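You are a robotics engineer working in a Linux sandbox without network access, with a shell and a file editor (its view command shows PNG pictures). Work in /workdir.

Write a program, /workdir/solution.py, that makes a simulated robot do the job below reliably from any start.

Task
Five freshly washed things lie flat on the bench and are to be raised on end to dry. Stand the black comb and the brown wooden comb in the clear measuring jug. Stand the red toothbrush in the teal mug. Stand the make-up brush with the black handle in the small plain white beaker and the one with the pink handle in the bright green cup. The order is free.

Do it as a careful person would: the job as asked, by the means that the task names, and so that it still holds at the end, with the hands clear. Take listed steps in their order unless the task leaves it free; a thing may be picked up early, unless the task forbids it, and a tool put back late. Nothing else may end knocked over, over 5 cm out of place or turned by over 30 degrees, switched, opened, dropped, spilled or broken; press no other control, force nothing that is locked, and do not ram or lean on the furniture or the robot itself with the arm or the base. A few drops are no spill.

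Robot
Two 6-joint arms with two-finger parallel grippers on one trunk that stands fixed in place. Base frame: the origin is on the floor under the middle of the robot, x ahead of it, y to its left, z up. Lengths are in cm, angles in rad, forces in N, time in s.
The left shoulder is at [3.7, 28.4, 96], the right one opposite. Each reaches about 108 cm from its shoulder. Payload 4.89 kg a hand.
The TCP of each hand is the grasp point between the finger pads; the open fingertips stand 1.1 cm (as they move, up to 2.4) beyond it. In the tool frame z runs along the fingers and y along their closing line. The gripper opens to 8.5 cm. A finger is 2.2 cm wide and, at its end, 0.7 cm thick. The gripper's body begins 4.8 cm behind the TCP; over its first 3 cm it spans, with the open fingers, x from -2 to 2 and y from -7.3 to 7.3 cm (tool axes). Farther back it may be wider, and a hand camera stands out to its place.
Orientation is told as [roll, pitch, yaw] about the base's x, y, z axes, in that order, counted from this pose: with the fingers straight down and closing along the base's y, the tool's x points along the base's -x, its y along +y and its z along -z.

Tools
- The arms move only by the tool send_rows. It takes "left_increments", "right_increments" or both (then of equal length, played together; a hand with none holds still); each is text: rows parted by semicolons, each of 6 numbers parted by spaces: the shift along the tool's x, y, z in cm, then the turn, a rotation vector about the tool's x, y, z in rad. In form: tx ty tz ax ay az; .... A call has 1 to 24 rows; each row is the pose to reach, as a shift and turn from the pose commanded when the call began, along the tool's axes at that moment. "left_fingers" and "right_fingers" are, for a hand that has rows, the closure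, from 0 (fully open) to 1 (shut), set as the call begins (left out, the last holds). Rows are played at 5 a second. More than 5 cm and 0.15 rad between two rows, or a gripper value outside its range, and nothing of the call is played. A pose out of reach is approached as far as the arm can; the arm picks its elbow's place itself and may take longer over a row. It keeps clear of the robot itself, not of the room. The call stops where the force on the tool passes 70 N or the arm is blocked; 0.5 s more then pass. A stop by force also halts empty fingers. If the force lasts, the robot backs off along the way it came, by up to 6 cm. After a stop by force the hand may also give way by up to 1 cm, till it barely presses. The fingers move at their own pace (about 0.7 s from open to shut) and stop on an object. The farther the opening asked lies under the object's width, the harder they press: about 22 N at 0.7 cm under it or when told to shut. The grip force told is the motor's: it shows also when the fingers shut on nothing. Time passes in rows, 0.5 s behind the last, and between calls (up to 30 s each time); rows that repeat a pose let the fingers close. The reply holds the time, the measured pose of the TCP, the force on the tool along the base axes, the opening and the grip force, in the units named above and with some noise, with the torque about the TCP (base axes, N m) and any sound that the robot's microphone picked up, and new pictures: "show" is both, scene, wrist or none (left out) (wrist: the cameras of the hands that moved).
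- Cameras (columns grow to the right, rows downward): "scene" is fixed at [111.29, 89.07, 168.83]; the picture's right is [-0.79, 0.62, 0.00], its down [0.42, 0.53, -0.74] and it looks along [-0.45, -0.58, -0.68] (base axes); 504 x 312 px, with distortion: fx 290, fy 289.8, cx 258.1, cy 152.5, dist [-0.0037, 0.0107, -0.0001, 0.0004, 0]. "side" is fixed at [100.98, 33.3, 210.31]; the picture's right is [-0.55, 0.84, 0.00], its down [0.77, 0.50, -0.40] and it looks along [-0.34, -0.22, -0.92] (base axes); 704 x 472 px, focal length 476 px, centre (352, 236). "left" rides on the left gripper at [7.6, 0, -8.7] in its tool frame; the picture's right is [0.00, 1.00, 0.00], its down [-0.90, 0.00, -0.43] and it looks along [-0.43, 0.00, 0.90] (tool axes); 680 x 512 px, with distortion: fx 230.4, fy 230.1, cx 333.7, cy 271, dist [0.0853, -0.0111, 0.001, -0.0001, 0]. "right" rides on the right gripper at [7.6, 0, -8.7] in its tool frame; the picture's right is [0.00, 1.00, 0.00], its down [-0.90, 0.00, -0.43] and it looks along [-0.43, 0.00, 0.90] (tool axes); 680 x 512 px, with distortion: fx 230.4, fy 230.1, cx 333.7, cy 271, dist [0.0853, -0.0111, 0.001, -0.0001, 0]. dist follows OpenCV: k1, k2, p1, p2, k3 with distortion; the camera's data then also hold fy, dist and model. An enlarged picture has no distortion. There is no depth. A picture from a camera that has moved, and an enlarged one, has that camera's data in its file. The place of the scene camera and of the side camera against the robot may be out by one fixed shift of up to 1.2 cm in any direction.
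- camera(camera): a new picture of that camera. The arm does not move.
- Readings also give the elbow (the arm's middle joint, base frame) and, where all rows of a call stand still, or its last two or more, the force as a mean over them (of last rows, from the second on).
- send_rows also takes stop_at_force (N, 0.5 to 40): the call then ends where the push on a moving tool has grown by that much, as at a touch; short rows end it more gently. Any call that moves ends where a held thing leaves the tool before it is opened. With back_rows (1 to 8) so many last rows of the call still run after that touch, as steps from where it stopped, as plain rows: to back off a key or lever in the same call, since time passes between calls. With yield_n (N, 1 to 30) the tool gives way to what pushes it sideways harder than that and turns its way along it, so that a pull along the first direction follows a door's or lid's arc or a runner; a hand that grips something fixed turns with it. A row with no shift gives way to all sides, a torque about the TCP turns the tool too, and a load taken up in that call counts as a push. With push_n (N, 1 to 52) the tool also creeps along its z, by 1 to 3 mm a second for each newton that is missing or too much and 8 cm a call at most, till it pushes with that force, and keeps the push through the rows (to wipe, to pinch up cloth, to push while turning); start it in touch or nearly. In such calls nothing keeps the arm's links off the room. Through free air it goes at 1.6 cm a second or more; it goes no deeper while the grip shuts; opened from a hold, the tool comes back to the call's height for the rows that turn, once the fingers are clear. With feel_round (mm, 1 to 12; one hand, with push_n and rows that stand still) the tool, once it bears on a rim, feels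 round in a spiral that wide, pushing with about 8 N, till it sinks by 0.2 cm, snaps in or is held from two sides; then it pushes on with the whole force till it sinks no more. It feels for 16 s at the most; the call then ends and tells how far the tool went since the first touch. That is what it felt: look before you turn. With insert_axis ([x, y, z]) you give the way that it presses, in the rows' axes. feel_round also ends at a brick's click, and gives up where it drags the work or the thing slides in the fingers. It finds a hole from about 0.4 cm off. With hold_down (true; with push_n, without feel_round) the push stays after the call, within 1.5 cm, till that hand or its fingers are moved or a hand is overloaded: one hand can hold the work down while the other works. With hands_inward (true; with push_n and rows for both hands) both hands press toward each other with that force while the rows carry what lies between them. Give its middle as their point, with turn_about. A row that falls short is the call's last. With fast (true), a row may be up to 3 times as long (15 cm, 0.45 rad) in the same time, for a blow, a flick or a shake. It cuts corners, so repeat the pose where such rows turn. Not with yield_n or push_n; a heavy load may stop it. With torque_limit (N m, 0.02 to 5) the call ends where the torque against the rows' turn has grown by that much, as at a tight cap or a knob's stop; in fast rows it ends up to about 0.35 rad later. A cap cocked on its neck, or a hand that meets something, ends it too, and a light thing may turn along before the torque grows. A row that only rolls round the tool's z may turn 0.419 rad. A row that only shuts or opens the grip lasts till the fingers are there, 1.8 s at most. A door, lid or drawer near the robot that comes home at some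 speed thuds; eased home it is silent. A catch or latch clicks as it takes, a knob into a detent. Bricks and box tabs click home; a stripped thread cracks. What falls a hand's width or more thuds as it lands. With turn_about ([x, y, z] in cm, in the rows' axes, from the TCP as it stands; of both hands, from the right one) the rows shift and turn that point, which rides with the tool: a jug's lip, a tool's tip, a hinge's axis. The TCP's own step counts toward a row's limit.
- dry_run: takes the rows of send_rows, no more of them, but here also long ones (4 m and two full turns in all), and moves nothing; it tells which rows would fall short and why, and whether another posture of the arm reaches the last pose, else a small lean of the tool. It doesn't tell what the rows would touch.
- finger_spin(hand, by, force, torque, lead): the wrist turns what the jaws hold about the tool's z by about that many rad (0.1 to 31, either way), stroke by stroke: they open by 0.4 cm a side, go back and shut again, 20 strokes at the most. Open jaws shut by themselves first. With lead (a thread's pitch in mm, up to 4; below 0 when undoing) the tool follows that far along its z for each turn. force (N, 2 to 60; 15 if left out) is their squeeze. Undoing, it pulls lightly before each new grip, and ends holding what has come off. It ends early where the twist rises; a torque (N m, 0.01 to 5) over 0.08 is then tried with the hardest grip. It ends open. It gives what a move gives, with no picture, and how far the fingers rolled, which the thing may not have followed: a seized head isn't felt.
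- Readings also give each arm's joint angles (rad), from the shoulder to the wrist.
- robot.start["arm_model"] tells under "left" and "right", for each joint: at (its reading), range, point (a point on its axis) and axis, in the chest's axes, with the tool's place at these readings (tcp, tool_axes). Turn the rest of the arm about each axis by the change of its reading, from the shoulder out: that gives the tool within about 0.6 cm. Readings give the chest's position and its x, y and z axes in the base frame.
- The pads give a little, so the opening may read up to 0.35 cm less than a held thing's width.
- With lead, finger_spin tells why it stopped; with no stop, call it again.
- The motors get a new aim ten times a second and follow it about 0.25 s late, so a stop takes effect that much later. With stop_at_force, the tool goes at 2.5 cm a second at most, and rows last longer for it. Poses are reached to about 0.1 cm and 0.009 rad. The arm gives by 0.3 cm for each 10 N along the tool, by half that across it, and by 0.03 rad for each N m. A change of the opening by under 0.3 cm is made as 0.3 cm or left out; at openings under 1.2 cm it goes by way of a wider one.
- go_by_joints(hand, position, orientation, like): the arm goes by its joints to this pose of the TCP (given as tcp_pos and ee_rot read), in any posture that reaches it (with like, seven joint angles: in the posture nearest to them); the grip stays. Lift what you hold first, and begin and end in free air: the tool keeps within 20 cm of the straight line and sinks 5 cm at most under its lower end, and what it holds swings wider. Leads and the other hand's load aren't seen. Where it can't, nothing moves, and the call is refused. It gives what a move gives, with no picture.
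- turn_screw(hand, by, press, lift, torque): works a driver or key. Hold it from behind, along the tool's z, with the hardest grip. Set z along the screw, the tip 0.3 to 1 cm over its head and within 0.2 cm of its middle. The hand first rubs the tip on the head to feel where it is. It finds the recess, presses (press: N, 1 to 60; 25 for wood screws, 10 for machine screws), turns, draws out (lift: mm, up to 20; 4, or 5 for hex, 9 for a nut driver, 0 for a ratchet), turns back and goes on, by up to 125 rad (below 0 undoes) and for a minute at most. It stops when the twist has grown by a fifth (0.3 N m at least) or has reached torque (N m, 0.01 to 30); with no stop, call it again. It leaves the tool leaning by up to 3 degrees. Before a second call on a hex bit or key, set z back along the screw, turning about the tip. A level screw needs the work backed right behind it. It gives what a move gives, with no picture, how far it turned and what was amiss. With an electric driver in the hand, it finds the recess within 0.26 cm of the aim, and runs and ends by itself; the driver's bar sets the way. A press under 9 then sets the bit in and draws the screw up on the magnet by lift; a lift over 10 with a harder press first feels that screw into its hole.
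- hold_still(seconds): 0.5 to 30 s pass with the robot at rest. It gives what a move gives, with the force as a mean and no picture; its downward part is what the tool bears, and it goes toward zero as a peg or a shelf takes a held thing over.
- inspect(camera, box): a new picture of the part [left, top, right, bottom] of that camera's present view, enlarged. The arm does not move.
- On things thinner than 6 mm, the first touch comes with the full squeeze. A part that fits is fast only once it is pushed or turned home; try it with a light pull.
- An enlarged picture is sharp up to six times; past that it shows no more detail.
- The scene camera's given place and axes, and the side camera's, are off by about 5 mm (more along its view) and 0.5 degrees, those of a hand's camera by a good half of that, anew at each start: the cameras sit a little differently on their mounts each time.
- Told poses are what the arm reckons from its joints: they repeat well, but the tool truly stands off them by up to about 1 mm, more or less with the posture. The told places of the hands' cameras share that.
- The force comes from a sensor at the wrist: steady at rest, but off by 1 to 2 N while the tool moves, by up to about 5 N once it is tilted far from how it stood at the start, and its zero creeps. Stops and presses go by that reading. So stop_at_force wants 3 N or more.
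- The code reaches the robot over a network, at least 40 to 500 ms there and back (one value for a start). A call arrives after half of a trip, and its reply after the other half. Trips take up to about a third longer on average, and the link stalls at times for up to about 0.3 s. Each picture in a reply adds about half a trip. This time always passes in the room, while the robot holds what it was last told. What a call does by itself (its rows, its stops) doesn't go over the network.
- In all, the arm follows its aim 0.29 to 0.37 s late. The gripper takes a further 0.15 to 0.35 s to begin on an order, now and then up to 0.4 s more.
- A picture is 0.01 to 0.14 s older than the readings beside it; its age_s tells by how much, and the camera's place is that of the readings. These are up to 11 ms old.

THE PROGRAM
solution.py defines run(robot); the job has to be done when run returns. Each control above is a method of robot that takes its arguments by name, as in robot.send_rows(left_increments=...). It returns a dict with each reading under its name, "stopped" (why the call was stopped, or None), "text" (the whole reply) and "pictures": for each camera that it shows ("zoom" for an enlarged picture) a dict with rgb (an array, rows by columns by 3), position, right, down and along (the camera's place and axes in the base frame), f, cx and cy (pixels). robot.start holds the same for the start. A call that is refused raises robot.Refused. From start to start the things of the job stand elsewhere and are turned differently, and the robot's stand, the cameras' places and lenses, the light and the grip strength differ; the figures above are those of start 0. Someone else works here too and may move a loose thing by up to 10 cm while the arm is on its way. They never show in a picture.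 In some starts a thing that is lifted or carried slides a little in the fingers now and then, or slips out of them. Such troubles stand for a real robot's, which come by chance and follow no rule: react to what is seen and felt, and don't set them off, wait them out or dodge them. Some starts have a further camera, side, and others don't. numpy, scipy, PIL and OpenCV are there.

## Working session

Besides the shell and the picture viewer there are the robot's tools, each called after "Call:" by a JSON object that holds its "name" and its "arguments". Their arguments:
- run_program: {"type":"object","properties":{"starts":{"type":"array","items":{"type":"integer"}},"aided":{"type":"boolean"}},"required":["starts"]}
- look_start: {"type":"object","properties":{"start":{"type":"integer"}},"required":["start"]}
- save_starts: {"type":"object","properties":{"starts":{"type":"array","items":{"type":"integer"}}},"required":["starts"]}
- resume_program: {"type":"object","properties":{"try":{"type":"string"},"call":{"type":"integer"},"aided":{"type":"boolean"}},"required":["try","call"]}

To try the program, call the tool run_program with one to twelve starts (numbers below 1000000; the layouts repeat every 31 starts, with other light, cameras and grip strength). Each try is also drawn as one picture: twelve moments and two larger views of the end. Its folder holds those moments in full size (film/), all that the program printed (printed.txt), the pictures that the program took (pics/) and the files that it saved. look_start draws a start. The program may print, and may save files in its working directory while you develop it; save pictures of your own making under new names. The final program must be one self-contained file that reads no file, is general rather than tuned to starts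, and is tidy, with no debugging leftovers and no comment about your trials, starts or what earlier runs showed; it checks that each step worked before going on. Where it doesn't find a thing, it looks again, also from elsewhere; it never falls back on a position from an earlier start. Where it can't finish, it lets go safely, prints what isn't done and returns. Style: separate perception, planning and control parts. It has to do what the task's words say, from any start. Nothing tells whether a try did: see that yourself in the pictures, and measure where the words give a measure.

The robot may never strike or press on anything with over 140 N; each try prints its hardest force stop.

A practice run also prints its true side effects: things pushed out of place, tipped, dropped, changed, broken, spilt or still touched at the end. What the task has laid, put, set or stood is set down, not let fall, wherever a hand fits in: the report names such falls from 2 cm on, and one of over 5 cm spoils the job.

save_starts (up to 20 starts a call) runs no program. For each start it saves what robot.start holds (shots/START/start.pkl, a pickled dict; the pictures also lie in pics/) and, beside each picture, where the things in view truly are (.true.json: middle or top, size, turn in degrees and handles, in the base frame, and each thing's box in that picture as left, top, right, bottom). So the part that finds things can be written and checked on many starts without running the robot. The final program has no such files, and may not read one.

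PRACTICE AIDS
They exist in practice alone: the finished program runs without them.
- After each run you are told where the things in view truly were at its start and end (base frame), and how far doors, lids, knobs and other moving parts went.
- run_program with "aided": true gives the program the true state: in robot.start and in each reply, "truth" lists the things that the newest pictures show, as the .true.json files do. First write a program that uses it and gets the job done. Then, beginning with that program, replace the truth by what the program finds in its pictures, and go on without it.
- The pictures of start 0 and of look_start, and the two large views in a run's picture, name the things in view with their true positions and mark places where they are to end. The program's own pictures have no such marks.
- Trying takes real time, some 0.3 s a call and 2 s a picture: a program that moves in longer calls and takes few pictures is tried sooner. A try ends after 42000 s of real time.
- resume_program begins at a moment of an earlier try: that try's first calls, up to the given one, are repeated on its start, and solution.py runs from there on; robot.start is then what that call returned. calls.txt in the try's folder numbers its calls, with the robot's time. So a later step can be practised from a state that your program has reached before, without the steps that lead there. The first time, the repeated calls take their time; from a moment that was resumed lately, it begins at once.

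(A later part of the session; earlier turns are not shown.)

```bash
cd /workdir && cat t46.py; python3 t46.py runs/024_start182 runs/024_start164 runs/024_start173 2>&1 | tail -40
```

```text
exec(open('/workdir/lg.py').read())
for d in sorted(glob.glob('runs/01[0-9]_start*')):
    if not glob.glob(d+'/log2.pkl'): continue
    log=pickle.load(open(d+'/log2.pkl','rb'))
    for i,r in enumerate(log):
        for t,n in r.get('notes',[]):
            if t=='slip':
                h=n['hand']; j=max(k for k in range(1,i) if log[k]['call'][1].get(h+'_fingers')==1.0)
                P=np.array([log[k][h+'_tcp_pos'] for k in range(j,i+1)]); k=KN[n['kind']]
                after=[x for q in log[i+1:i+16] if q['pictures'] for x in [true_thing(q,k,P[-1])] if x]
                print(d[5:],n['kind'][:8],'t %.0f'%(r['time']-log[j]['time']),'rise %.0f'%(P[-1,2]-P[0,2]),'level %.0f'%np.linalg.norm((P[-1]-P[0])[:2]),'from',P[0].round(),'landed',after and (after[-1]['centre'],after[-1]['tilt']))
012_start69 red toot t 12 rise 16 level 0 from [ 64. -59.  89.] landed ([67.4, -61.4, 86.7], 0)
012_start72 red toot t 4 rise 4 level 0 from [ 67. -50.  89.] landed ([69.8, -45.2, 86.7], 0)
012_start73 red toot t 4 rise 4 level 0 from [ 74. -56.  89.] landed ([68.6, -55.1, 86.7], 0)
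012_start73 red toot t 14 rise 16 level 1 from [ 74. -56.  89.] landed ([70.9, -55.1, 86.7], 0)
012_start73 brown co t 13 rise 10 level 3 from [55. 31. 89.] landed ([62.4, 32.9, 86.2], 180)
015_start75 black co t 15 rise 10 level 0 from [70. 54. 89.] landed ([76.1, 49.3, 86.2], 0)
015_start76 red toot t 4 rise 5 level 0 from [ 84. -52.  89.] landed ([80.7, -48.3, 86.7], 0)
015_start76 brown co t 4 rise 4 level 0 from [69. 50. 89.] landed ([69.1, 42.4, 86.2], 0)
015_start87 red toot t 3 rise 5 level 0 from [ 84. -66.  89.] landed ([84.2, -61.7, 86.7], 0)
015_start87 brown co t 13 rise 37 level 0 from [68. 43. 89.] landed ([70.6, 51.7, 86.2], 0)
016_start89 black co t 8 rise 17 level 0 from [78. 47. 88.] landed ([76.2, 49.0, 86.2], 0)
016_start89 brown co t 13 rise 35 level 1 from [64. 46. 89.] landed ([64.2, 37.8, 86.2], 0)
016_start89 brown co t 11 rise 15 level 0 from [64. 46. 89.] landed ([65.6, 40.4, 86.2], 0)
016_start90 black co t 14 rise 21 level 0 from [69. 42. 89.] landed ([74.3, 35.3, 86.2], 0)
017_start100 pink mak t 15 rise 22 level 14 from [ 86. -10.  89.] landed ([83.1, -11.6, 86.5], 169)
017_start100 red toot t 17 rise 24 level 33 from [ 64. -59.  89.] landed ([61.1, -23.6, 94.8], 62)
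017_start93 red toot t 26 rise 13 level 35 from [ 63. -58.  89.] landed ([64.8, -25.0, 93.9], 50)
017_start94 black ma t 29 rise 9 level 19 from [ 91. -15.  89.] landed ([85.5, -30.8, 93.4], 62)
017_start94 brown co t 21 rise 35 level 28 from [65. 48. 89.] landed ([78.4, 37.4, 86.2], 0)
017_start94 brown co t 4 rise 4 level 0 from [79. 46. 89.] landed ([78.4, 37.9, 86.2], 0)
017_start95 pink mak t 21 rise 18 level 14 from [ 91. -15.  89.] landed ([76.9, -1.8, 93.9], 79)
017_start96 red toot t 22 rise 24 level 24 from [ 67. -59.  89.] landed ([88.9, -38.2, 86.7], 0)
017_start96 red toot t 13 rise 19 level 0 from [ 72. -54.  89.] landed ([71.6, -52.8, 86.7], 0)
017_start96 black co t 5 rise 14 level 0 from [70. 49. 89.] landed ([68.4, 56.5, 86.2], 180)
017_start96 black co t 4 rise 4 level 0 from [68. 49. 89.] landed ([68.2, 56.1, 86.5], 170)
017_start97 black ma t 11 rise 23 level 3 from [ 87. -10.  90.] landed ([93.9, -6.0, 86.6], 135)
017_start97 red toot t 16 rise 29 level 17 from [ 74. -66.  89.] landed ([79.0, -42.2, 86.7], 90)
017_start97 brown co t 16 rise 36 level 28 from [65. 55. 89.] landed ([71.1, 36.6, 86.6], 2)
017_start97 red toot t 4 rise 5 level 0 from [ 83. -45.  89.] landed ([79.1, -42.7, 86.7], 90)
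017_start97 red toot t 14 rise 21 level 5 from [ 82. -45.  89.] landed ([84.5, -34.9, 86.7], 0)
017_start98 pink mak t 33 rise 10 level 40 from [ 91. -20.  89.] landed ([67.4, 13.3, 92.5], 48)
017_start98 red toot t 7 rise 13 level 0 from [ 76. -67.  89.] landed ([70.0, -65.1, 86.7], 90)
017_start99 black ma t 20 rise 19 level 14 from [ 86. -10.  89.] landed ([91.2, -6.0, 87.0], 9)
017_start99 black co t 16 rise 36 level 33 from [79. 68. 89.] landed ([78.2, 30.2, 89.6], 158)
018_start101 black co t 14 rise 19 level 0 from [71. 59. 89.] landed ([69.4, 51.3, 86.2], 0)
018_start106 red toot t 15 rise 28 level 1 from [ 76. -62.  89.] landed ([80.4, -61.6, 86.7], 0)
018_start108 black co t 14 rise 17 level 0 from [70. 43. 89.] landed ([70.7, 51.1, 86.2], 0)
018_start108 black co t 17 rise 36 level 9 from [70. 43. 89.] landed ([62.6, 38.3, 86.2], 180)
018_start97 black ma t 10 rise 15 level 31 from [86. -2. 89.] landed ([91.2, -6.0, 87.0], 9)
018_start97 black co t 15 rise 30 level 0 from [75. 53. 89.] landed ([75.1, 45.0, 86.2], 0)
```

View /workdir/runs/024_start182/film.png

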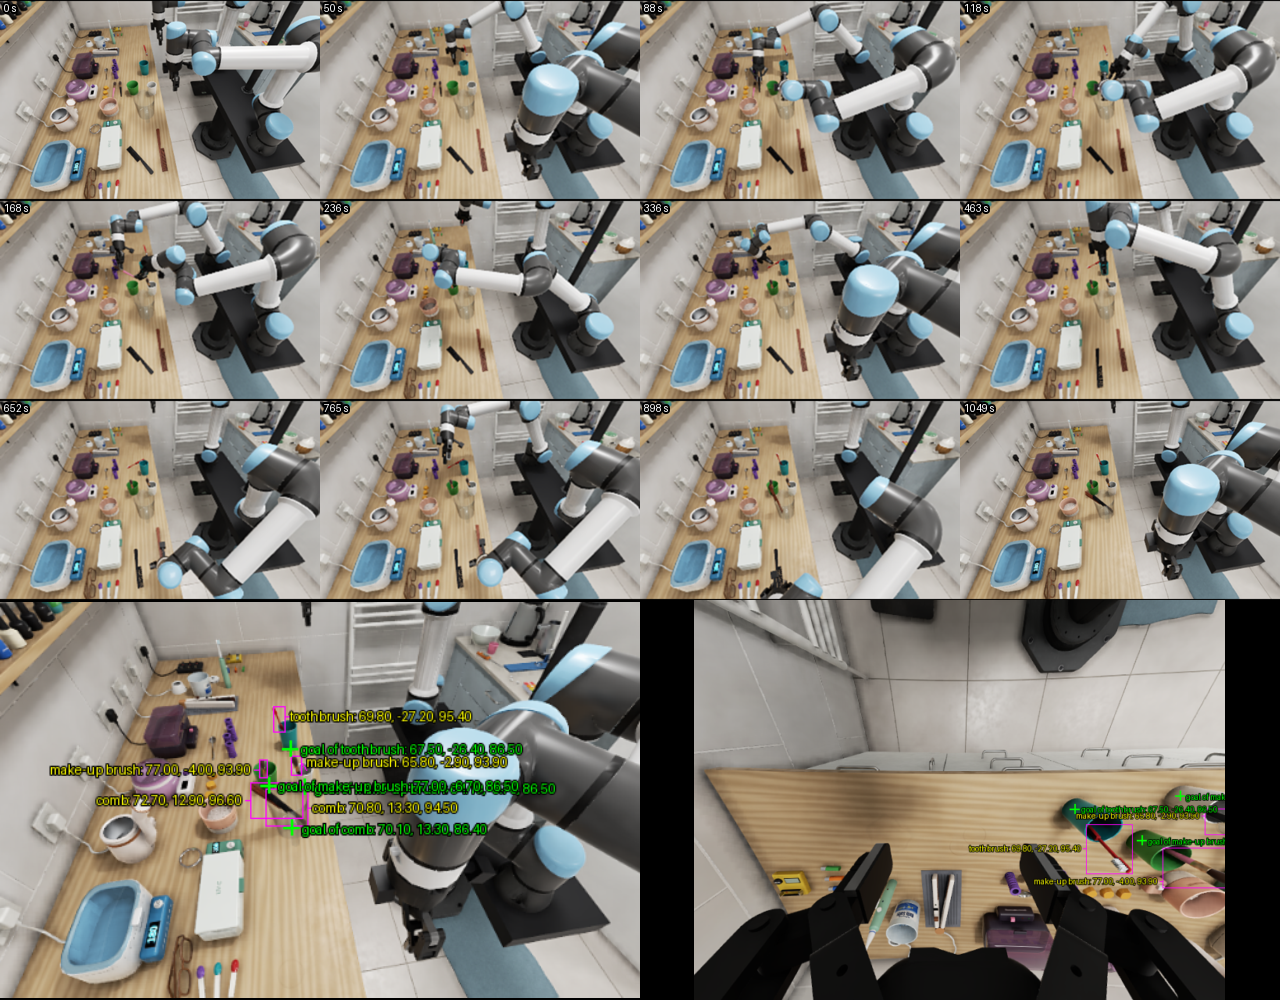

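```bash
cd /workdir && sed -i "s#glob.glob('runs/01\[0-9\]_start\*')#glob.glob(sys.argv[1])#" t46.py && python3 t46.py 'runs/024_start*'; grep -n -i "slip\|left the\|thud" runs/024_start182/calls.txt | head -20
```

```text
024_start164 black co t 14 rise 15 level 0 from [80. 49. 89.] landed ([80.1, 39.9, 86.2], 0)
024_start164 brown co t 11 rise 13 level 0 from [75. 57. 89.] landed ([73.0, 50.1, 86.2], 0)
024_start173 black co t 13 rise 18 level 12 from [56. 31. 89.] landed ([63.0, 44.5, 86.2], 0)
024_start182 red toot t 19 rise 28 level 17 from [ 64. -55.  89.] landed ([73.8, -40.3, 86.7], 90)
024_start182 red toot t 2 rise 1 level 0 from [ 78. -37.  89.] landed ([73.9, -40.3, 86.7], 90)
024_start182 black co t 24 rise 3 level 3 from [75. 43. 89.] landed ([76.3, 45.6, 86.2], 0)
024_start182 black co t 11 rise 23 level 0 from [76. 54. 89.] landed ([76.7, 45.6, 86.2], 0)
024_start182 brown co t 10 rise 11 level 0 from [64. 47. 89.] landed ([64.2, 37.9, 86.2], 0)
```

```bash
cd /workdir && cat src/p2_perception.py | sed -n 1,400p
```

```text
# ======================================================================================
# Perception
# ======================================================================================

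SEARCH = 26.0               # how far round its last place a lost thing is sought
# Scores, from 0 to 1, that count as a sighting:
VESSEL_SEEN, CLEAR_VESSEL_SEEN, VESSEL_PLAINLY_SEEN = 0.35, 0.17, 0.47
LYING_SEEN, STILL_SEEN, PLAINLY_SEEN = 0.45, 0.33, 0.62
HELD_SEEN, STANDING_SEEN, FALLEN_SEEN = 0.5, 0.3, 0.42
LAYER_SCALE = np.float32(2000)  # colour layers are stored as whole numbers
LOOKS = {                   # the ways in which a colour may show, in glare and in shadow
    "black": ("black", "matt black", "dark"), "brown": ("brown", "matt brown"),
    "pink": ("pink", "any pink", "pink in green"), "red": ("red", "any red"),
}


def ramp(value, none, full):
    return np.clip((value - none) / (full - none), 0, 1)


def band(value, a, b, c, d):
    return ramp(value, a, b) * ramp(value, d, c)


def blur(image, sigma):
    return cv2.GaussianBlur(image.astype(np.float32), (0, 0), sigma)


def lookup(image, u, v):
    """Bilinear samples of an image at pixel coordinates of any shape."""
    pad = -u.size % 512 or 512
    maps = [np.pad(c.ravel().astype(np.float32), (0, pad)).reshape(-1, 512) for c in (u, v)]
    values = cv2.remap(image, *maps, cv2.INTER_LINEAR, borderMode=cv2.BORDER_CONSTANT)
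    return values.reshape((-1,) + image.shape[2:])[:u.size].reshape(u.shape + image.shape[2:])


def colour_layers(rgb):
    """How much each pixel is of each colour, judged against the bench's wood beside it."""
    log = np.log(blur(rgb, 0.6) + 10)
    a, b, light = log[..., 0] - log[..., 1], log[..., 1] - log[..., 2], log.mean(2)
    woody = (a > 0.03) & (a < 0.4) & (b > 0.1) & (b < 0.6) & (light > 3.7)
    if woody.sum() < 500:
        woody[:] = True
    for spread in (1.0, 0.1):
        near = woody & (abs(a - np.median(a[woody])) < spread) & (abs(b - np.median(b[woody])) < spread)
        woody = near if near.any() else woody
    a, b = a - np.median(a[woody]), b - np.median(b[woody])
    wood = band(a, -0.10, -0.06, 0.07, 0.11) * band(b, -0.16, -0.10, 0.12, 0.2) * ramp(light, 3.3, 3.7)
    size = wood.shape[::-1]
    sums = [cv2.resize(blur(cv2.resize(layer, None, fx=0.125, fy=0.125, interpolation=cv2.INTER_AREA), 2.5), size)
            for layer in (light * wood, wood)]
    shade = light - (sums[0] + 0.01 * np.median(light[woody])) / (sums[1] + 0.01)
    slope = np.hypot(*np.gradient(light))
    layers = {
        "wood": wood * ramp(shade, -0.6, -0.35),
        "matt black": band(a, -0.45, -0.3, 0.02, 0.12) * ramp(b, -0.55, -0.4)
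        * np.maximum(ramp(b, -0.08, -0.17) * ramp(shade, -0.1, -0.4), ramp(shade, -0.4, -0.8)),
        "dark": ramp(shade, -1.0, -1.7),
        "matt brown": band(a, 0.08, 0.18, 0.55, 0.7) * band(b, -0.22, -0.12, 0.2, 0.35) * ramp(shade, 0.0, -0.25),
        "any red": ramp(a, 0.08, 0.28) * ramp(b, -0.65, -0.5) * ramp(b - 0.25 * a, -0.12, -0.22),
        "any pink": band(a, 0.03, 0.15, 0.5, 0.65) * band(b, -0.7, -0.55, -0.3, -0.15),
        "hair": band(a, -0.03, 0.07, 0.4, 0.55) * band(b, -0.45, -0.3, -0.03, 0.08) * ramp(shade, -0.3, -0.6),
        "metal": band(a, -0.15, -0.08, 0.2, 0.3) * band(b, -0.25, -0.15, 0.2, 0.3) * ramp(shade, -0.8, -0.45),
        "white": band(a, -0.3, -0.2, -0.06, -0.01) * band(b, -0.42, -0.32, -0.15, -0.08) * ramp(shade, -1.2, -0.9),
        "green": ramp(a, -0.2, -0.4) * ramp(b, -0.05, 0.1),
        "teal": ramp(a, -0.25, -0.45) * band(b, -0.6, -0.48, -0.1, 0.0),
        "tint": -(light + 2 * b),       # clear plastic darkens and greys what lies behind it
        "edge": np.minimum(slope / (4 * np.median(slope[woody]) + 1e-4), 1),
        "grain": np.clip(blur(light, 1.2) - blur(light, 5), -0.05, 0.05) * cv2.erode(wood, np.ones((9, 9))),
        "tone": np.dstack([2 * a, 2 * b, shade]),
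    }
    glare = band(a, -0.3, -0.2, -0.05, 0.0) * band(b, -0.55, -0.42, -0.18, -0.1)
    sheen = band(a, -0.02, 0.06, 0.3, 0.45) * band(b, -0.35, -0.27, -0.14, -0.08)
    layers["black"] = np.maximum(layers["matt black"], 0.65 * glare)
    layers["brown"] = np.maximum(layers["matt brown"], 0.65 * sheen)
    layers["red"] = layers["any red"] * (0.4 + 0.6 * ramp(a, 0.3, 0.65))
    layers["pink"] = layers["any pink"] * ramp(b, -0.2, -0.33) * ramp(shade, -0.4, -0.15)
    layers["pink in green"] = band(a, -0.35, -0.15, 0.5, 0.65) * band(b, -0.7, -0.55, -0.15, -0.05) \
        * ramp(blur(layers["green"], 8), 0.1, 0.3)
    pale = band(a, -0.3, -0.2, 0.2, 0.4) * band(b, -0.55, -0.42, -0.18, -0.1)
    layers["bristle"] = np.maximum(0.5 * layers["red"], pale)
    return {name: np.rint(layer * LAYER_SCALE).astype(np.int16) for name, layer in layers.items()}


class Camera:
    """The lens and place of one picture; mount is the camera's offset in the tool frame."""

    def __init__(self, picture, tool, mount=np.zeros(3)):
        self.eye = np.asarray(picture["position"], float) + tool[:3, :3] @ mount
        self.axes = np.array([picture["right"], picture["down"], picture["along"]], float)
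        self.focal = picture["f"], picture.get("fy", picture["f"])
        self.middle = picture["cx"], picture["cy"]
        self.dist = picture.get("dist", np.zeros(5))

    def pixels(self, points):
        """Pixel coordinates of points; those behind or far beside the lens get (-9, -9)."""
        local = (points - self.eye) @ self.axes.T
        depth = np.maximum(local[..., 2], 1e-3)
        x, y = local[..., 0] / depth, local[..., 1] / depth
        k1, k2, p1, p2, k3 = self.dist
        r = np.minimum(x * x + y * y, 4.0)
        gain = 1 + r * (k1 + r * (k2 + r * k3))
        u = self.focal[0] * (x * gain + 2 * p1 * x * y + p2 * (r + 2 * x * x)) + self.middle[0]
        v = self.focal[1] * (y * gain + 2 * p2 * x * y + p1 * (r + 2 * y * y)) + self.middle[1]
        return np.where(r < 4, u, -9), np.where(r < 4, v, -9)


class View(Camera):
    """A hand camera's picture, sorted by colour, with the gripper masked out."""

    def __init__(self, reading, hand, mount):
        picture, self.tool = reading["pictures"][hand], tool_pose(reading, hand)
        super().__init__(picture, self.tool, mount)
        self.layers = colour_layers(picture["rgb"])
        self.open = np.zeros(picture["rgb"].shape[:2], np.uint8)
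        self.open[2:-2, 2:-2] = 255
        opening = float(np.clip(reading[hand + "_grip_width"], 0, JAW_MAX))
        self.mask(carried(self.tool, pad_spheres(opening)), 0.0)
        self.mask(carried(self.tool, gripper_spheres(opening)), 0.15)

    def mask(self, spheres, margin):
        """Leave out the pixels that show these spheres."""
        ring = heading(np.linspace(0, 2 * np.pi, 12, endpoint=False))
        centres = spheres[:, :3]
        sight = unit(centres - self.eye)
        across = unit(np.cross(sight, self.axes[0]))
        spokes = ring[:, :1] * across[:, None] + ring[:, 1:2] * np.cross(sight, across)[:, None]
        u, v = self.pixels(centres[:, None] + spokes * (1.05 * spheres[:, 3, None, None] + margin))
        for outline in np.stack([u, v], -1):
            outline = outline[outline[:, 0] != -9].round().astype(np.int32)
            if len(outline) > 2:
                cv2.fillConvexPoly(self.open, outline, 0)

    def locate(self, points, vessels=()):
        """The pixels of points, and whether the picture shows them past the vessels."""
        pixels = self.pixels(points)
        seen = lookup(self.open, *pixels) > 252
        sight = unit(points - self.eye) if vessels else None
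        for vessel in vessels:
            if not vessel.kind.clear:
                toward = vessel.centre + vessel.kind.height / 2 * UP - self.eye
                bound = np.hypot(vessel.kind.rim + 0.5, vessel.kind.height / 2)
                in_line = seen & (sight @ toward > np.sqrt(max(toward @ toward - bound ** 2, 0)))
                seen[in_line] = ~vessel.hides(self.eye, points[in_line])
        return pixels, seen

    def read(self, layer, pixels):
        return lookup(self.layers[layer], *pixels) / LAYER_SCALE

    def sample(self, layer, points, vessels=()):
        pixels, seen = self.locate(points, vessels)
        return self.read(layer, pixels), seen

    def detail(self, points):
        """The weight of this view at the points: near and steep views count most."""
        ray = points - self.eye
        distance = np.linalg.norm(ray, axis=-1)
        return np.minimum((40 / distance) ** 2 * (0.1 + 0.9 * (ray[..., 2] / distance) ** 2), 3.0)

    def onto(self, points, height):
        """Where the sight lines through the points meet a level, or each of a column of levels."""
        ray = points - self.eye
        return self.eye + ray * (height - self.eye[2]) / np.minimum(ray[..., 2:], -1e-3)


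def polish(score, start, steps, rounds=5):
    """Climb a score, which takes rows of parameters, on ever finer grids."""
    pattern = combos(*[[0, -step, step] if step else [0] for step in steps])
    best = np.asarray(start, float)
    for level in range(rounds):
        for _ in range(6):
            trials = best + pattern / 2 ** level
            values = score(trials)
            best = trials[np.argmax(values)]
            if np.argmax(values) == 0:
                break
    return best, float(values.max())


def best_of(fits, least=0.0):
    """The fit with the highest score, or None if none scores enough."""
    return max((fit for fit in fits if fit and fit.score > least), key=lambda fit: fit.score, default=None)


def peaks(rows, values, count, apart):
    """Indices of the best rows that lie apart from each other."""
    values, chosen = values.astype(float), []
    while len(chosen) < count and np.isfinite(values).any():
        chosen.append(int(np.argmax(values)))
        values[np.linalg.norm(rows - rows[chosen[-1]], axis=1) < apart] = -np.inf
    return chosen


def level_grid(step, height, low=AREA[0], high=AREA[1]):
    x, y = np.meshgrid(np.arange(low[0], high[0], step), np.arange(low[1], high[1], step), indexing="ij")
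    return np.stack([x, y, np.full_like(x, height)], -1)


def camera_mount(readings, hand):
    """The camera's offset from its stated place, from where its pictures show the open pads."""
    tool = tool_pose(readings[-1], hand)
    camera = Camera(readings[-1]["pictures"][hand], tool)
    brightest = np.max([reading["pictures"][hand]["rgb"] for reading in readings], 0)
    image = np.log(brightest.mean(2) + 20).astype(np.float32)
    x, y, z = PAD_HALF_WIDTH, JAW_MAX / 2, fingertip(JAW_MAX) - 0.2
    edges = [(chain([x, s * (y + 0.15), z], [x, s * (y + 0.55), z], 0, 5), [0, 0, 1]) for s in (-1, 1)]
    edges += [(chain([0.8 * x, s * y, z], [-0.8 * x, s * y, z], 0, 8), [0, -s, 0]) for s in (-1, 1)]
    edges += [(chain([-x, s * y, z - 0.4], [-x, s * y, z - 3.1], 0, 10), [0, -s, 0]) for s in (-1, 1)]
    points = np.vstack([line[:, :3] for line, _ in edges])
    outward = np.vstack([np.tile(normal, (len(line), 1)) for line, normal in edges])

    def contrast(mounts, gap=0.07):
        outer, inner = (lookup(image, *camera.pixels(transform(tool, points + side * outward - mounts[:, None])))
                        for side in (gap, -gap))
        return (outer - inner).mean(1) - 0.1 * (mounts ** 2).sum(1)

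    trials = combos(*[np.arange(-0.6, 0.61, 0.15)] * 3)
    return polish(contrast, trials[np.argmax(contrast(trials, 0.15))], [0.08] * 3, 3)[0]


def bench_height(views):
    """The level at which the views agree best on the grain of the wood."""
    def agreement(height):
        points = level_grid(0.5, height)
        grain, seen = map(np.array, zip(*(view.sample("grain", points) for view in views)))
        grain = grain * seen
        return (grain.sum(0) ** 2 - (grain ** 2).sum(0)).sum() / (grain ** 2 * (seen.sum(0) - 1)).sum()

    coarse = max(BENCH_HEIGHTS[::4], key=agreement)
    return float(max(BENCH_HEIGHTS[abs(BENCH_HEIGHTS - coarse) < 1], key=agreement))


def fused(views, layer, points, vessels=()):
    """A layer's mean over the views that show the points."""
    total, weights = 0.0, 1e-3
    for view in views:
        values, seen = view.sample(layer, points, vessels)
        weight = seen * view.detail(points)
        total, weights = total + weight * values, weights + weight
    return (total / weights).astype(np.float32)


def bench_outline(views, height):
    """The convex outline of the wooden top."""
    points = level_grid(0.5, height)
    wood = (fused(views, "wood", points) > 0.5).astype(np.uint8)
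    labels, _ = ndimage.label(cv2.morphologyEx(wood, cv2.MORPH_OPEN, np.ones((5, 5), np.uint8)))
    labels[labels == 0] = -1
    largest = np.argmax(np.bincount(labels[labels > 0], minlength=1))
    return cv2.convexHull(points[labels == largest][:, :2].astype(np.float32))[:, 0]


def inset(outline, points):
    """How far level points lie inside a convex outline."""
    along = unit(np.roll(outline, -1, 0) - outline)
    inward = np.c_[-along[:, 1], along[:, 0]]
    inward *= np.sign(((outline.mean(0) - outline) * inward).sum(1, keepdims=True))
    return (points[..., :2] @ inward.T - (outline * inward).sum(1)).min(-1)


def relief(views, height, outline):
    """How high whatever stands on the bench rises over each cell of the level grid.

    A place is empty where the views see wood through it; of the rest of a column,
    the top is where the views agree best on its colour.
    """
    ground, rises = level_grid(RELIEF_CELL, height), np.arange(0.5, 26, 0.75)[:, None, None]
    solid, misfit = [], []
    for rise in rises.ravel():
        tones = np.zeros((len(views),) + ground.shape, np.float32)
        seen, wood = np.zeros(tones.shape[:3], bool), np.zeros(ground.shape[:2], np.float32)
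        for i, view in enumerate(views):
            near = abs(ground[0, :, 1] - view.eye[1]) < 48
            pixels, seen[i][:, near] = view.locate(ground[:, near] + rise * UP)
            tones[i][:, near] = view.read("tone", pixels)
            wood[:, near] += seen[i][:, near] * view.read("wood", pixels)
        count = seen.sum(0)
        mean = (tones * seen[..., None]).sum(0) / np.maximum(count, 1)[..., None]
        misfit.append(blur((seen * np.minimum(abs(tones - mean).sum(-1), 1)).sum(0) / np.maximum(count - 1, 1), 1))
        solid.append((wood < 1.5) & (wood <= 0.4 * count) & (count > 1))
    grounded = np.cumsum(solid, 0) > 0.7 * np.arange(1, len(rises) + 1)[:, None, None]
    misfit = np.where(rises <= ((solid & grounded) * rises).max(0), misfit, np.inf)
    tops = ((misfit < misfit.min(0) + 0.04) * rises).max(0)
    flat = RELIEF_CELL * (fused(views, "wood", ground) < 0.25)
    return np.maximum(ndimage.median_filter(tops, 3), flat) * (inset(outline, ground) > 1)


def distance_field(tops):
    """How far each cell over the level grid lies from a relief; negative within it."""
    def to_zeros(mask):
        cells = cv2.distanceTransform(mask.astype(np.uint8), cv2.DIST_L2, cv2.DIST_MASK_PRECISE)
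        return RELIEF_CELL * cells.clip(0, 99)

    levels = np.arange(RELIEF_CELL / 2, 36, RELIEF_CELL, dtype=np.float32)
    beside = np.array([to_zeros(tops <= level) for level in levels])
    room = np.empty(tops.shape + levels.shape, np.float32)
    for i, level in enumerate(levels):
        below = slice(max(i - 24, 0), i + 1)
        outside = np.hypot(beside[below], (level - levels[below])[:, None, None]).min(0)
        room[..., i] = outside - np.minimum(to_zeros(tops > level), np.maximum(tops - level, 0))
    return room


# ---- Vessels -------------------------------------------------------------------------

def silhouette(view, kind, centres):
    """Points on the outline of vessels as the view casts it on the bench, and outward normals."""
    lift = view.eye[2] - centres[:, 2:]
    scale = lift / np.maximum(lift - kind.height, 1.0)
    offset = (centres - view.eye) * [1, 1, 0] * (scale - 1)
    radius = kind.rim * scale
    distance = np.linalg.norm(offset, axis=1, keepdims=True) + 1e-6
    tangent = np.arccos(np.clip((kind.base - radius) / distance, -1, 1))
    ones, arc, side = np.ones_like(tangent), np.linspace(-1, 1, 20), np.linspace(0.15, 0.85, 5)
    angle = np.hstack([tangent * arc, np.pi + (np.pi - tangent) * arc[2::3], tangent + 0 * side, 0 * side - tangent])
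    share = ones * np.r_[np.ones(20), np.zeros(6), side, side]
    real = (share == 1) | (tangent < 3.1)
    normals = heading(angle + np.arctan2(offset[:, 1:2], offset[:, :1]))
    reach = kind.base + share * (radius - kind.base)
    return centres[:, None] + share[..., None] * offset[:, None] + reach[..., None] * normals, normals, real


def outline_evidence(view, kind, centres, gap):
    """What one view says, point by point, about a vessel at each centre; and which points it shows."""
    points, normals, real = silhouette(view, kind, centres)
    inner, inner_seen = view.sample(kind.colour, points - gap * normals)
    outer, outer_seen = view.sample(kind.colour, points + gap * normals)
    seen = inner_seen & outer_seen & real
    if not kind.clear:
        return inner - outer * (1 - 0.6 * inner * view.sample("edge", points)[0]), seen
    step = np.clip((inner - outer) / 0.12, -1, 1) * (0.3 + 0.7 * view.sample("metal", points - 2 * gap * normals)[0])
    out = np.tile(heading(np.linspace(0, 2 * np.pi, 18, endpoint=False)), (2, 1))
    radius, height = np.repeat([[kind.base, 0.2], [kind.rim - 0.1, kind.height]], 18, 0).T[..., None]
    circles = centres[:, None] + radius * out + height * UP
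    edge, edge_seen = view.sample("edge", circles)
    beside = sum(view.sample("edge", circles + side * (gap + 0.35) * out)[0] for side in (-1, 1)) / 2
    return np.hstack([step, 1.5 * (edge - beside)]), np.hstack([seen, edge_seen])


def vessel_scores(views, kind, centres, gap=0.25):
    """How well a vessel shows at each centre (0 to 1), and the weight of the views that show it."""
    total, weights = np.zeros(len(centres)), np.zeros(len(centres))
    for view in views:
        detail = np.minimum(view.detail(centres), 1.5)
        near = np.flatnonzero(detail > 0.12)
        if len(near):
            evidence, seen = outline_evidence(view, kind, centres[near], gap)
            total[near] += detail[near] * (evidence * seen).mean(1)
            weights[near] += detail[near] * seen.mean(1)
    return total / (weights + 0.2), weights


def least_score(kind):
    return CLEAR_VESSEL_SEEN if kind.clear else VESSEL_SEEN


def fit_vessel(views, kind, centre):
    def score(rows):
        return vessel_scores(views, kind, np.c_[rows, np.full(len(rows), centre[2])])[0]

    best, value = polish(score, centre[:2], [0.4, 0.4], 4)
    return Vessel(kind, np.r_[best, centre[2]], score=value)


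def find_vessel(views, kind, centres):
    """The best fit of a vessel among candidate centres, or None."""
    if kind.clear:
        floor = centres[:, None] + 0.6 * kind.base * heading(np.arange(6))
        centres = centres[fused(views, "metal", floor).mean(1) > 0.5]
    else:
        centres = centres[fused(views, kind.colour, centres + UP * kind.height / 2) > 0.35]
    if not len(centres):
        return None
    values = vessel_scores(views, kind, centres, 0.6)[0]
    return best_of((fit_vessel(views, kind, centres[i]) for i in peaks(centres, values, 4, 2.5)), least_score(kind))


def vessel_near(views, vessel):
    """The best fit of a vessel in the neighbourhood of its last place, or None."""
    centres = level_grid(0.8, vessel.centre[2], vessel.centre[:2] - 12, vessel.centre[:2] + 12).reshape(-1, 3)
    same = fit_vessel(views, vessel.kind, vessel.centre)
    moved = best_of([find_vessel(views, vessel.kind, centres)], same.score + 0.15)
    return best_of([same, moved], least_score(vessel.kind))


def handle_edges(views, jug, poses):
    """How well the edges of a jug's handle, spout and scale show at each of its poses."""
    (inner, top), _, (outer, _), (_, bottom) = JUG_HANDLE
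    rim, height = jug.rim, jug.height
    lines = [([inner + 0.5, 1.1, top], [outer, 1.1, top], [0, 0.7, 0], 8),
             ([outer + 0.4, 0.8, top], [outer + 0.4, 0, top], [0.7, 0, 0], 2),
             ([outer, 1.0, top - 2], [outer, 0.9, bottom + 1], [0, 0.7, 0], 6),
             ([-rim - 1.0, 0.3, height], [-rim - 0.3, 1.9, height], [-0.6, 0.3, 0], 4)]
    points = [chain(a, b, 0, count)[:, :3] * [1, side, 1] for a, b, _, count in lines for side in (1, -1)]
    aside = [np.tile(off, (count, 1)) * [1, side, 1] for _, _, off, count in lines for side in (1, -1)]
    marks = np.array([[0.0, -np.interp(z, [0, height], [jug.base, rim]), z] for z in np.linspace(4, 13, 12)])
    points = np.vstack([*points, marks])
    aside = np.vstack([*aside, np.resize([[3.2, 1.1, 0], [-3.2, 1.1, 0]], marks.shape)])
    on, off = transform(poses, points), transform(poses, points + aside)
```

```bash
cd /workdir && cat src/p2_perception.py | sed -n 401,760p
```

```text
    total, weights = 0.0, 1e-3
    for view in views:
        edge, seen = view.sample("edge", on)
        weight = seen * np.minimum(view.detail(on), 1.5)
        plain = 0.2 + 0.8 * view.sample("metal", off)[0]
        total = total + (weight * plain * (edge - view.sample("edge", off)[0])).sum(1)
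        weights = weights + weight.sum(1)
    return total / weights


def handle_shade(views, poses):
    """How much darker than the bench on both sides a jug's handle shows at each of its poses."""
    (inner, top), _, (outer, _), (_, bottom) = JUG_HANDLE
    bars = (chain([inner + 1.0, 0, top], [outer - 0.3, 0, top], 0, 6),
            chain([outer, 0, top - 1.5], [outer, 0, bottom + 0.8], 0, 10))
    total, weights = 0.0, 4.0
    for bar, view in product(bars, views):
        points = transform(poses, bar[:, :3])
        across = unit(np.cross(points[:, -1:] - points[:, :1], points - view.eye))
        broad = np.minimum(abs((across * poses[:, None, :3, 1]).sum(-1, keepdims=True)), 1)
        half = broad + 0.3 * np.sqrt(1 - broad ** 2)
        weight, steps = np.minimum(view.detail(points), 1.5) * view.sample("metal", points)[0] ** 2, []
        for side in (across, -across):
            on, on_seen = view.sample("tint", points + side * np.maximum(half - 0.6, 0))
            off, off_seen = view.sample("tint", points + side * (half + 0.6))
            weight = weight * on_seen * off_seen * view.sample("metal", points + side * (half + 0.6))[0]
            steps.append(np.clip((on - off) / 0.07, -1, 1))
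        total, weights = total + (weight * np.min(steps, 0)).sum(1), weights + weight.sum(1)
    return total / weights


def handle_angles(views, jug):
    """The compass angles at which a jug's handle may be: one, unless the views leave it in doubt."""
    angles, views = compass(3), best_views(views, jug.mouth, 7)
    poses = frame(jug.centre, turn(angles[:, None] * UP))
    scores = handle_shade(views, poses) + 2 * handle_edges(views, jug.kind, poses)
    scores = ndimage.gaussian_filter1d(scores, 0.7, mode="wrap")
    return tuple(angles[i] for i in peaks(heading(angles), scores, 4, 0.35) if scores[i] > scores.max() - 0.15)


# ---- Things --------------------------------------------------------------------------

@cache
def pattern_of(kind, step=0.35):
    """Samples of each part: its colour and rows of (x, half widths aside, cm aside, weight).

    Weights are positive on the part and negative in its surround; the thing's ends count more.
    """
    body = [(0, 0, 1), (0.5, 0, 1), (-0.5, 0, 1), (1, -0.15, 1), (-1, 0.15, 1)]
    surround = [(1, 0.2, -1), (1, 0.55, -1), (-1, -0.2, -1), (-1, -0.55, -1)]
    pattern = []
    for start, end, colour in kind.parts:
        rows = [(x, share, aside, weight * (2.5 if min(x, kind.length - x) < 1 else 1))
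                for x in np.linspace(start + 0.15, end - 0.15, int((end - start) / step) + 1)
                for share, aside, weight in body + surround * (colour != "metal")]
        beyond = [x for tip, way in ((0, -1), (kind.length, 1)) if tip in (start, end)
                  for x in tip + way * np.arange(0.2, 1, step)]
        rows = np.array(rows + [(x, share, 0, -3) for x in beyond for share in (-0.7, 0, 0.7)])
        for side in (rows[:, 3] > 0, rows[:, 3] < 0):
            rows[side, 3] /= abs(rows[side, 3].sum())
        pattern.append((colour, rows))
    return pattern


def pattern_points(kind, rows, poses, eye):
    """Where the samples of a part lie, for each pose, when it is seen from an eye."""
    x, share, aside, _ = rows.T
    low, high = kind.edges(x)
    across, half = unit(np.cross(poses[:, :3, 0], poses[:, :3, 3] - eye)), (high - low) / 2
    if kind.flat:
        broad, thin = (abs((across * poses[:, :3, axis]).sum(1, keepdims=True)) for axis in (1, 2))
        half = broad * half + thin * kind.level
    return transform(poses, np.c_[x, (low + high) / 2, 0 * x]) + (share * half + aside)[..., None] * across[:, None]


def joint_score(parts, shown):
    """One score from those of a thing's parts: every part that is in view has to fit, the handle most."""
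    weights = np.minimum(2 * np.array(shown), 1)
    weights[0] *= 2
    mean = (weights * np.log(np.maximum(parts, 0) + 0.05)).sum(0) / (weights.sum(0) + 1e-6)
    return (np.exp(mean) - 0.05) * np.minimum(np.mean(shown, 0) / 0.5, 1) ** 0.5


def thing_scores(views, kind, poses, vessels=(), part_count=None):
    """How well a thing, or its first parts, shows at each pose, from 0 to 1."""
    middles = poses[:, :3, 3] + poses[:, :3, 0] * kind.length / 2
    vessels = [vessel for vessel in vessels if np.linalg.norm(vessel.centre - middles[0]) < 30]
    parts, shown = [], []
    for colour, rows in pattern_of(kind)[:part_count]:
        sides = np.c_[np.maximum(rows[:, 3], 0), np.maximum(-rows[:, 3], 0)]
        totals, weights, most = 0.0, 1e-3, 0.0
        for view in views:
            pixels, seen = view.locate(pattern_points(kind, rows, poses, view.eye), vessels)
            values = np.array([view.read(look, pixels) for look in LOOKS.get(colour, [colour])])
            detail = view.detail(middles)[:, None]
            totals, weights = totals + detail * ((values * seen) @ sides), weights + detail * (seen @ sides)
            most = np.maximum(most, seen @ sides[:, 0])
        parts.append(((totals / weights) @ [1, -1]).max(0))
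        shown.append(most)
    return joint_score(parts, shown)


def best_views(views, point, count=5):
    """Those of the views that show a point in most detail."""
    showing = [view for view in views if view.sample("wood", point[None])[1][0]] or views
    return sorted(showing, key=lambda view: -view.detail(point))[:count]


def fit_thing(views, kind, poses, start, steps, vessels=()):
    """The thing at the best of the poses that a function makes of rows of parameters near a start."""
    best, score = polish(lambda rows: thing_scores(views, kind, poses(rows), vessels), start, steps, 3)
    return Thing(kind, poses(best[None])[0], score)


def lying_poses(kind, rows, face):
    """Poses from rows of (x, y, z of the middle, compass angle, slope); face is 1 or -1."""
    along = heading(rows[:, 3]) * np.cos(rows[:, 4:]) + UP * np.sin(rows[:, 4:])
    across = face * heading(rows[:, 3] + np.pi / 2)
    return frame(rows[:, :3] - along * kind.length / 2, np.stack([along, across, np.cross(along, across)], -1))


def find_lying(views, kind, height, vessels, low=AREA[0], high=AREA[1]):
    """The best fit of a thing that lies flat on the given level, or None."""
    cell = 0.25
    grid = level_grid(cell, height + kind.level, low, high)
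    pattern = pattern_of(kind, 0.7)
    maps = {colour: blur(fused(views, colour, grid, vessels), 0.8) for colour in {colour for colour, _ in pattern}}
    key = maps[pattern[0][0]]
    slim = ((key > 0.25) & (key > blur(key, 6) + 0.08))[::2, ::2]
    seeds = grid[::2, ::2][slim][np.argsort((blur(key, 6) - key)[::2, ::2][slim])[:1200]]
    if not len(seeds):
        return None
    pivot = np.array([kind.parts[0][1] / 2, np.mean(kind.edges(kind.parts[0][1] / 2)), 0])
    rows, faces, values = [], [], []
    for face, angle in product((1, -1) if kind.flat else (1,), compass(4)):
        pose = lying_poses(kind, np.array([[0, 0, 0, angle, 0]]), face)
        middles = seeds - transform(pose[0], pivot[None])
        parts = []
        for colour, samples in pattern:
            cells = (middles[:, None, :2] + pattern_points(kind, samples, pose, 100 * UP)[..., :2] - low) / cell
            parts.append(lookup(maps[colour], cells[..., 1], cells[..., 0]) @ samples[:, 3])
        value = joint_score(parts, np.ones_like(parts))
        rows.append(np.r_[middles[np.argmax(value)], angle, kind.slope])
        faces.append(face)
        values.append(value.max())
    rows = np.array(rows)
    apart = np.c_[rows[:, :2], 8 * heading(rows[:, 3]), 5 * np.array(faces)]
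    poses = [lying_poses(kind, rows[i:i + 1], faces[i])[0] for i in peaks(apart, np.array(values), 3, 3.0)]
    return best_of(refit_lying(views, Thing(kind, pose), vessels) for pose in poses)


def refit_lying(views, thing, vessels):
    """The best fit of a thing near where it was, slid and turned on its level."""
    def poses(rows):
        return shifted(swung(thing.pose, turn(rows[:, 2:] * UP), thing.middle), rows * [1, 1, 0])

    return fit_thing(best_views(views, thing.middle), thing.kind, poses, np.zeros(3), [0.3, 0.3, 0.03], vessels)


def refit_held(views, load, tool, vessels):
    """The best fit of a pinched thing that may have slid between the pads and swung about their closing line.

    One view can hardly tell a swing from a slide, so the fit scores only as well as its worst view.
    """
    thing = Thing(load.kind, tool @ load.hold)
    along, closing = thing.pose[:3, 0], tool[:3, 1]
    tip = tool[:3, 3] + tool[:3, 2] * fingertip(load.width)
    pinch = thing.point((tip - thing.pose[:3, 3]) @ along)

    def poses(rows):
        swing = turn(rows[:, 1:] * closing)
        return shifted(swung(thing.pose, swing, pinch), rows[:, :1] * (swing @ along))

    def scores(rows):
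        return np.array([thing_scores([view], thing.kind, poses(rows), vessels, 1) for view in views])

    def merit(rows):
        return np.log(scores(rows) + 0.05).mean(0) - 0.04 * np.linalg.norm(rows / [1, 0.15], axis=1)

    trials = combos(np.arange(-3, 3.1, 0.5), np.radians(np.arange(-48, 49, 2)))
    best = polish(merit, trials[np.argmax(merit(trials))], [0.25, 0.02], 3)[0][None]
    return Thing(thing.kind, poses(best)[0], scores(best).min())


def find_propped(views, kind, height, vessels, place):
    """The best fit of a thing near a place that lies on top of others or leans on them, or None."""
    views, fits = best_views(views, place, 4), []
    for view, rise in product(views[:2], (1.5, 5.0)):
        seed = find_lying([view], kind, height + rise, vessels, place[:2] - SEARCH, place[:2] + SEARCH)
        if seed is None:
            continue
        poses = partial(lying_poses, kind, face=np.sign(seed.pose[2, 2]))
        levels = combos(*[height + kind.level + np.arange(0, 12, 0.8)] * 2)
        foot, head = (view.onto(seed.point(x), levels[:, i:i + 1]) for i, x in enumerate((0, kind.length)))
        along = unit(head - foot)
        trials = np.c_[(foot + head) / 2, np.arctan2(along[:, 1], along[:, 0]), np.arcsin(along[:, 2])]
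        start = trials[np.argmax(thing_scores(views, kind, poses(trials), vessels))]
        fits.append(fit_thing(views, kind, poses, start, [0.4, 0.4, 0.4, 0.04, 0.04], vessels))
    return best_of(fits)


def leaning_poses(kind, vessel, rows, head_up=True):
    """Poses of a thing that leans in a vessel with an end on its floor.

    The rows hold that end's x and y from the middle, the compass angle at which the thing
    meets the rim, its spin about itself (0: a face toward the rim) and its gap to the rim.
    """
    shape, (x, y, bearing, spin, gap) = vessel.kind, rows.T
    depth, mouth = shape.height - shape.floor, shape.rim - shape.wall
    half = max(np.abs(kind.edges(depth)))
    reach = np.sqrt(mouth ** 2 - half ** 2) - kind.level - half * abs(np.sin(spin)) if kind.flat else mouth - half
    low = np.c_[x, y, 0 * x]
    along = unit(heading(bearing) * (reach - gap)[:, None] + depth * UP - low)
    low = low + vessel.centre + (shape.floor + 0.1) * UP
    if not head_up:
        low, along = low + kind.length * along, -along
    across = unit(np.cross(along, heading(bearing)))
    return frame(low, turn(along * spin[:, None]) @ np.stack([along, across, np.cross(along, across)], -1))


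def find_standing(views, kind, vessel, vessels, head_up=True):
    """The best fit of a thing that leans in a vessel."""
    views = best_views(views, vessel.mouth)
    room = vessel.kind.base - vessel.kind.wall - 0.5
    spins = compass(60) if kind.flat else [0.0]
    bearing, ahead, aside, spin = combos(compass(10), [-1, -0.4, 0.1, 0.6], [-0.5, 0, 0.5], spins).T
    low = room * (heading(bearing) * ahead[:, None] + heading(bearing + np.pi / 2) * aside[:, None])
    trials = np.c_[low[:, :2], bearing, spin]

    def poses(rows):
        inside = rows[:, :2] * room / np.maximum(np.linalg.norm(rows[:, :2], axis=1, keepdims=True), room)
        return leaning_poses(kind, vessel, np.c_[inside, rows[:, 2:], np.zeros(len(rows))], head_up)

    def scores(rows, views=views):
        each = np.sort([thing_scores([view], kind, poses(rows), vessels) for view in views], 0)
        return each[len(views) // 3:].mean(0)       # one of several views may be screened

    starts = trials[peaks(trials * [1, 1, 5, 1], scores(trials, views[:3]), 2, 2.0)]
    fits = [polish(scores, start, [0.5, 0.5, 0.08, 0.3 * kind.flat], 3) for start in starts]
    return best_of(Thing(kind, poses(row[None])[0], score) for row, score in fits)


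# ---- The whole scene -----------------------------------------------------------------

@dataclass
class Scene:
    height: float           # of the bench top
    outline: np.ndarray     # of the bench top
    vessels: dict = field(default_factory=dict)
    things: dict = field(default_factory=dict)
    room: np.ndarray = None  # distance to the clutter, over the level grid and upward
    bumps: list = field(default_factory=list)   # tool poses at which a hand did not meet what was foreseen
    put: set = field(default_factory=set)       # things that were last let go in their vessels

    def raise_by(self, rise):
        """Correct the height of the bench, and of all that is on it."""
        self.height += rise
        for kind, vessel in self.vessels.items():
            self.vessels[kind] = replace(vessel, centre=vessel.centre + rise * UP)
        for kind, thing in self.things.items():
            self.things[kind] = replace(thing, pose=shifted(thing.pose, rise * UP))

    def stands(self, kind):
        """Whether a thing was last seen with its foot on the floor of its vessel."""
        if kind not in self.things or kind.vessel not in self.vessels:
            return False
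        thing, vessel = self.things[kind], self.vessels[kind.vessel]
        return np.linalg.norm(thing.point(0) - vessel.centre) < vessel.kind.base + 0.3 and thing.pose[2, 0] > 0.6

    def missing(self):
        return [kind for kind in VESSELS + THINGS if kind not in self.vessels and kind not in self.things]

    def spread(self):
        """Places spread along the near part of the bench."""
        (near, right), (_, left) = self.outline.min(0), self.outline.max(0)
        return [np.array([near + 18, y, self.height]) for y in np.linspace(right + 18, left - 18, 5)]

    def take_in(self, views, kinds=VESSELS + THINGS):
        for kind in kinds:
            (self.seek_vessel if kind in VESSELS else self.seek_thing)(views, kind)

    def seek_vessel(self, views, kind):
        """Note where the views show a vessel: near its last place if it is there, else anywhere."""
        last = self.vessels.pop(kind, None)
        centres = level_grid(0.8, self.height).reshape(-1, 3)
        centres = centres[inset(self.outline, centres) > 0]
        for other in self.vessels.values():
            centres = centres[np.linalg.norm(centres - other.centre, axis=1) > kind.base + other.kind.base]
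        vessel = (last and vessel_near(views, last)) or find_vessel(views, kind, centres)
        if vessel:
            if kind.clear:
                vessel.handles = last.handles if last and last.offset(vessel) < 1 else handle_angles(views, vessel)
            self.vessels[kind] = vessel

    def note_thing(self, kind, fits, least):
        """Note the best of a thing's fits that does not lie where another thing fits better."""
        others = [thing for thing in self.things.values() if thing.kind is not kind]
        thing = best_of([fit for fit in fits if fit and not any(
            other.score > fit.score and fit.coincides(other) for other in others)], least)
        if thing:
            self.things[kind] = thing
        return thing

    def seek_standing(self, views, kind):
        """Note a thing if the views show it in its vessel; a faint sign will do where it was put there."""
        vessel = self.vessels.get(kind.vessel)
        standing = vessel and find_standing(views, kind, vessel, self.vessels.values())
        return self.note_thing(kind, [standing], STANDING_SEEN if kind in self.put else FALLEN_SEEN)

    def seek_thing(self, views, kind):
        """Note where the views show a thing: in its vessel or flat on the bench."""
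        stood = self.stands(kind)
        self.things.pop(kind, None)
        if stood and self.seek_standing(views, kind):
            return
        lying = self.note_thing(kind, [find_lying(views, kind, self.height, self.vessels.values())], LYING_SEEN)
        if not lying and not stood:
            self.seek_standing(views, kind)

    def seek_near(self, views, thing):
        """Note where near views show a lying thing: about where it was, unless it shows better elsewhere."""
        vessels, middle = self.vessels.values(), thing.middle[:2]
        same = refit_lying(views, thing, vessels)
        moved = find_lying(views, thing.kind, self.height, vessels, middle - SEARCH, middle + SEARCH)
        fits = best_of([same], STILL_SEEN), best_of([moved], max(PLAINLY_SEEN, same.score + 0.05))
        return self.note_thing(thing.kind, fits, 0)

    def seek_fallen(self, views, kind, place):
        """Note where near views show a thing that may have come to rest in any way near a place."""
        vessels = self.vessels.values()
        flat = find_lying(views, kind, self.height, vessels, place[:2] - SEARCH, place[:2] + SEARCH)
        if self.note_thing(kind, [flat], PLAINLY_SEEN):
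            return
        fits = [find_standing(views, kind, vessel, vessels, head_up) for vessel in vessels for head_up in (True, False)
                if np.linalg.norm(vessel.centre - place) < SEARCH]
        propped = find_propped(views, kind, self.height, vessels, place)
        if not self.note_thing(kind, [flat, propped, *fits], FALLEN_SEEN):
            self.seek_standing(views, kind)

    def map_clutter(self, views):
        """Note how far each place lies from whatever else stands on the bench."""
        tops, ground = relief(views, self.height, self.outline), level_grid(RELIEF_CELL, self.height)
        known = [np.r_[vessel.centre, vessel.kind.rim + 2.0][None] for vessel in self.vessels.values()]
        known += [vessel.fittings() for vessel in self.vessels.values()]
        known += [thing.spheres() for thing in self.things.values()]
        for x, y, _, radius in np.vstack(known + [np.zeros((0, 4))]):
            tops[np.hypot(ground[..., 0] - x, ground[..., 1] - y) < radius + 1.2] = 0
        filled = ndimage.grey_closing(tops, 5) * (tops > 0)     # hollow things count as full
        tops = np.maximum(ndimage.grey_opening(filled, 3), np.minimum(tops, RELIEF_CELL))
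        labels, count = ndimage.label(tops > 1.5)
        for label in range(1, count + 1):       # plain faces seem higher in their middles than they are
            blob = labels == label
            tops[blob] = 1.15 * np.minimum(tops[blob], np.percentile(tops[blob], 65))
        self.room = distance_field(tops)

    def clutter(self, points):
        """How far points lie from the clutter; negative within it."""
        cells = np.rint((points - np.r_[AREA[0], self.height + RELIEF_CELL / 2]) / RELIEF_CELL).astype(int)
        return self.room[tuple(np.moveaxis(np.clip(cells, 0, np.array(self.room.shape) - 1), -1, 0))]
```

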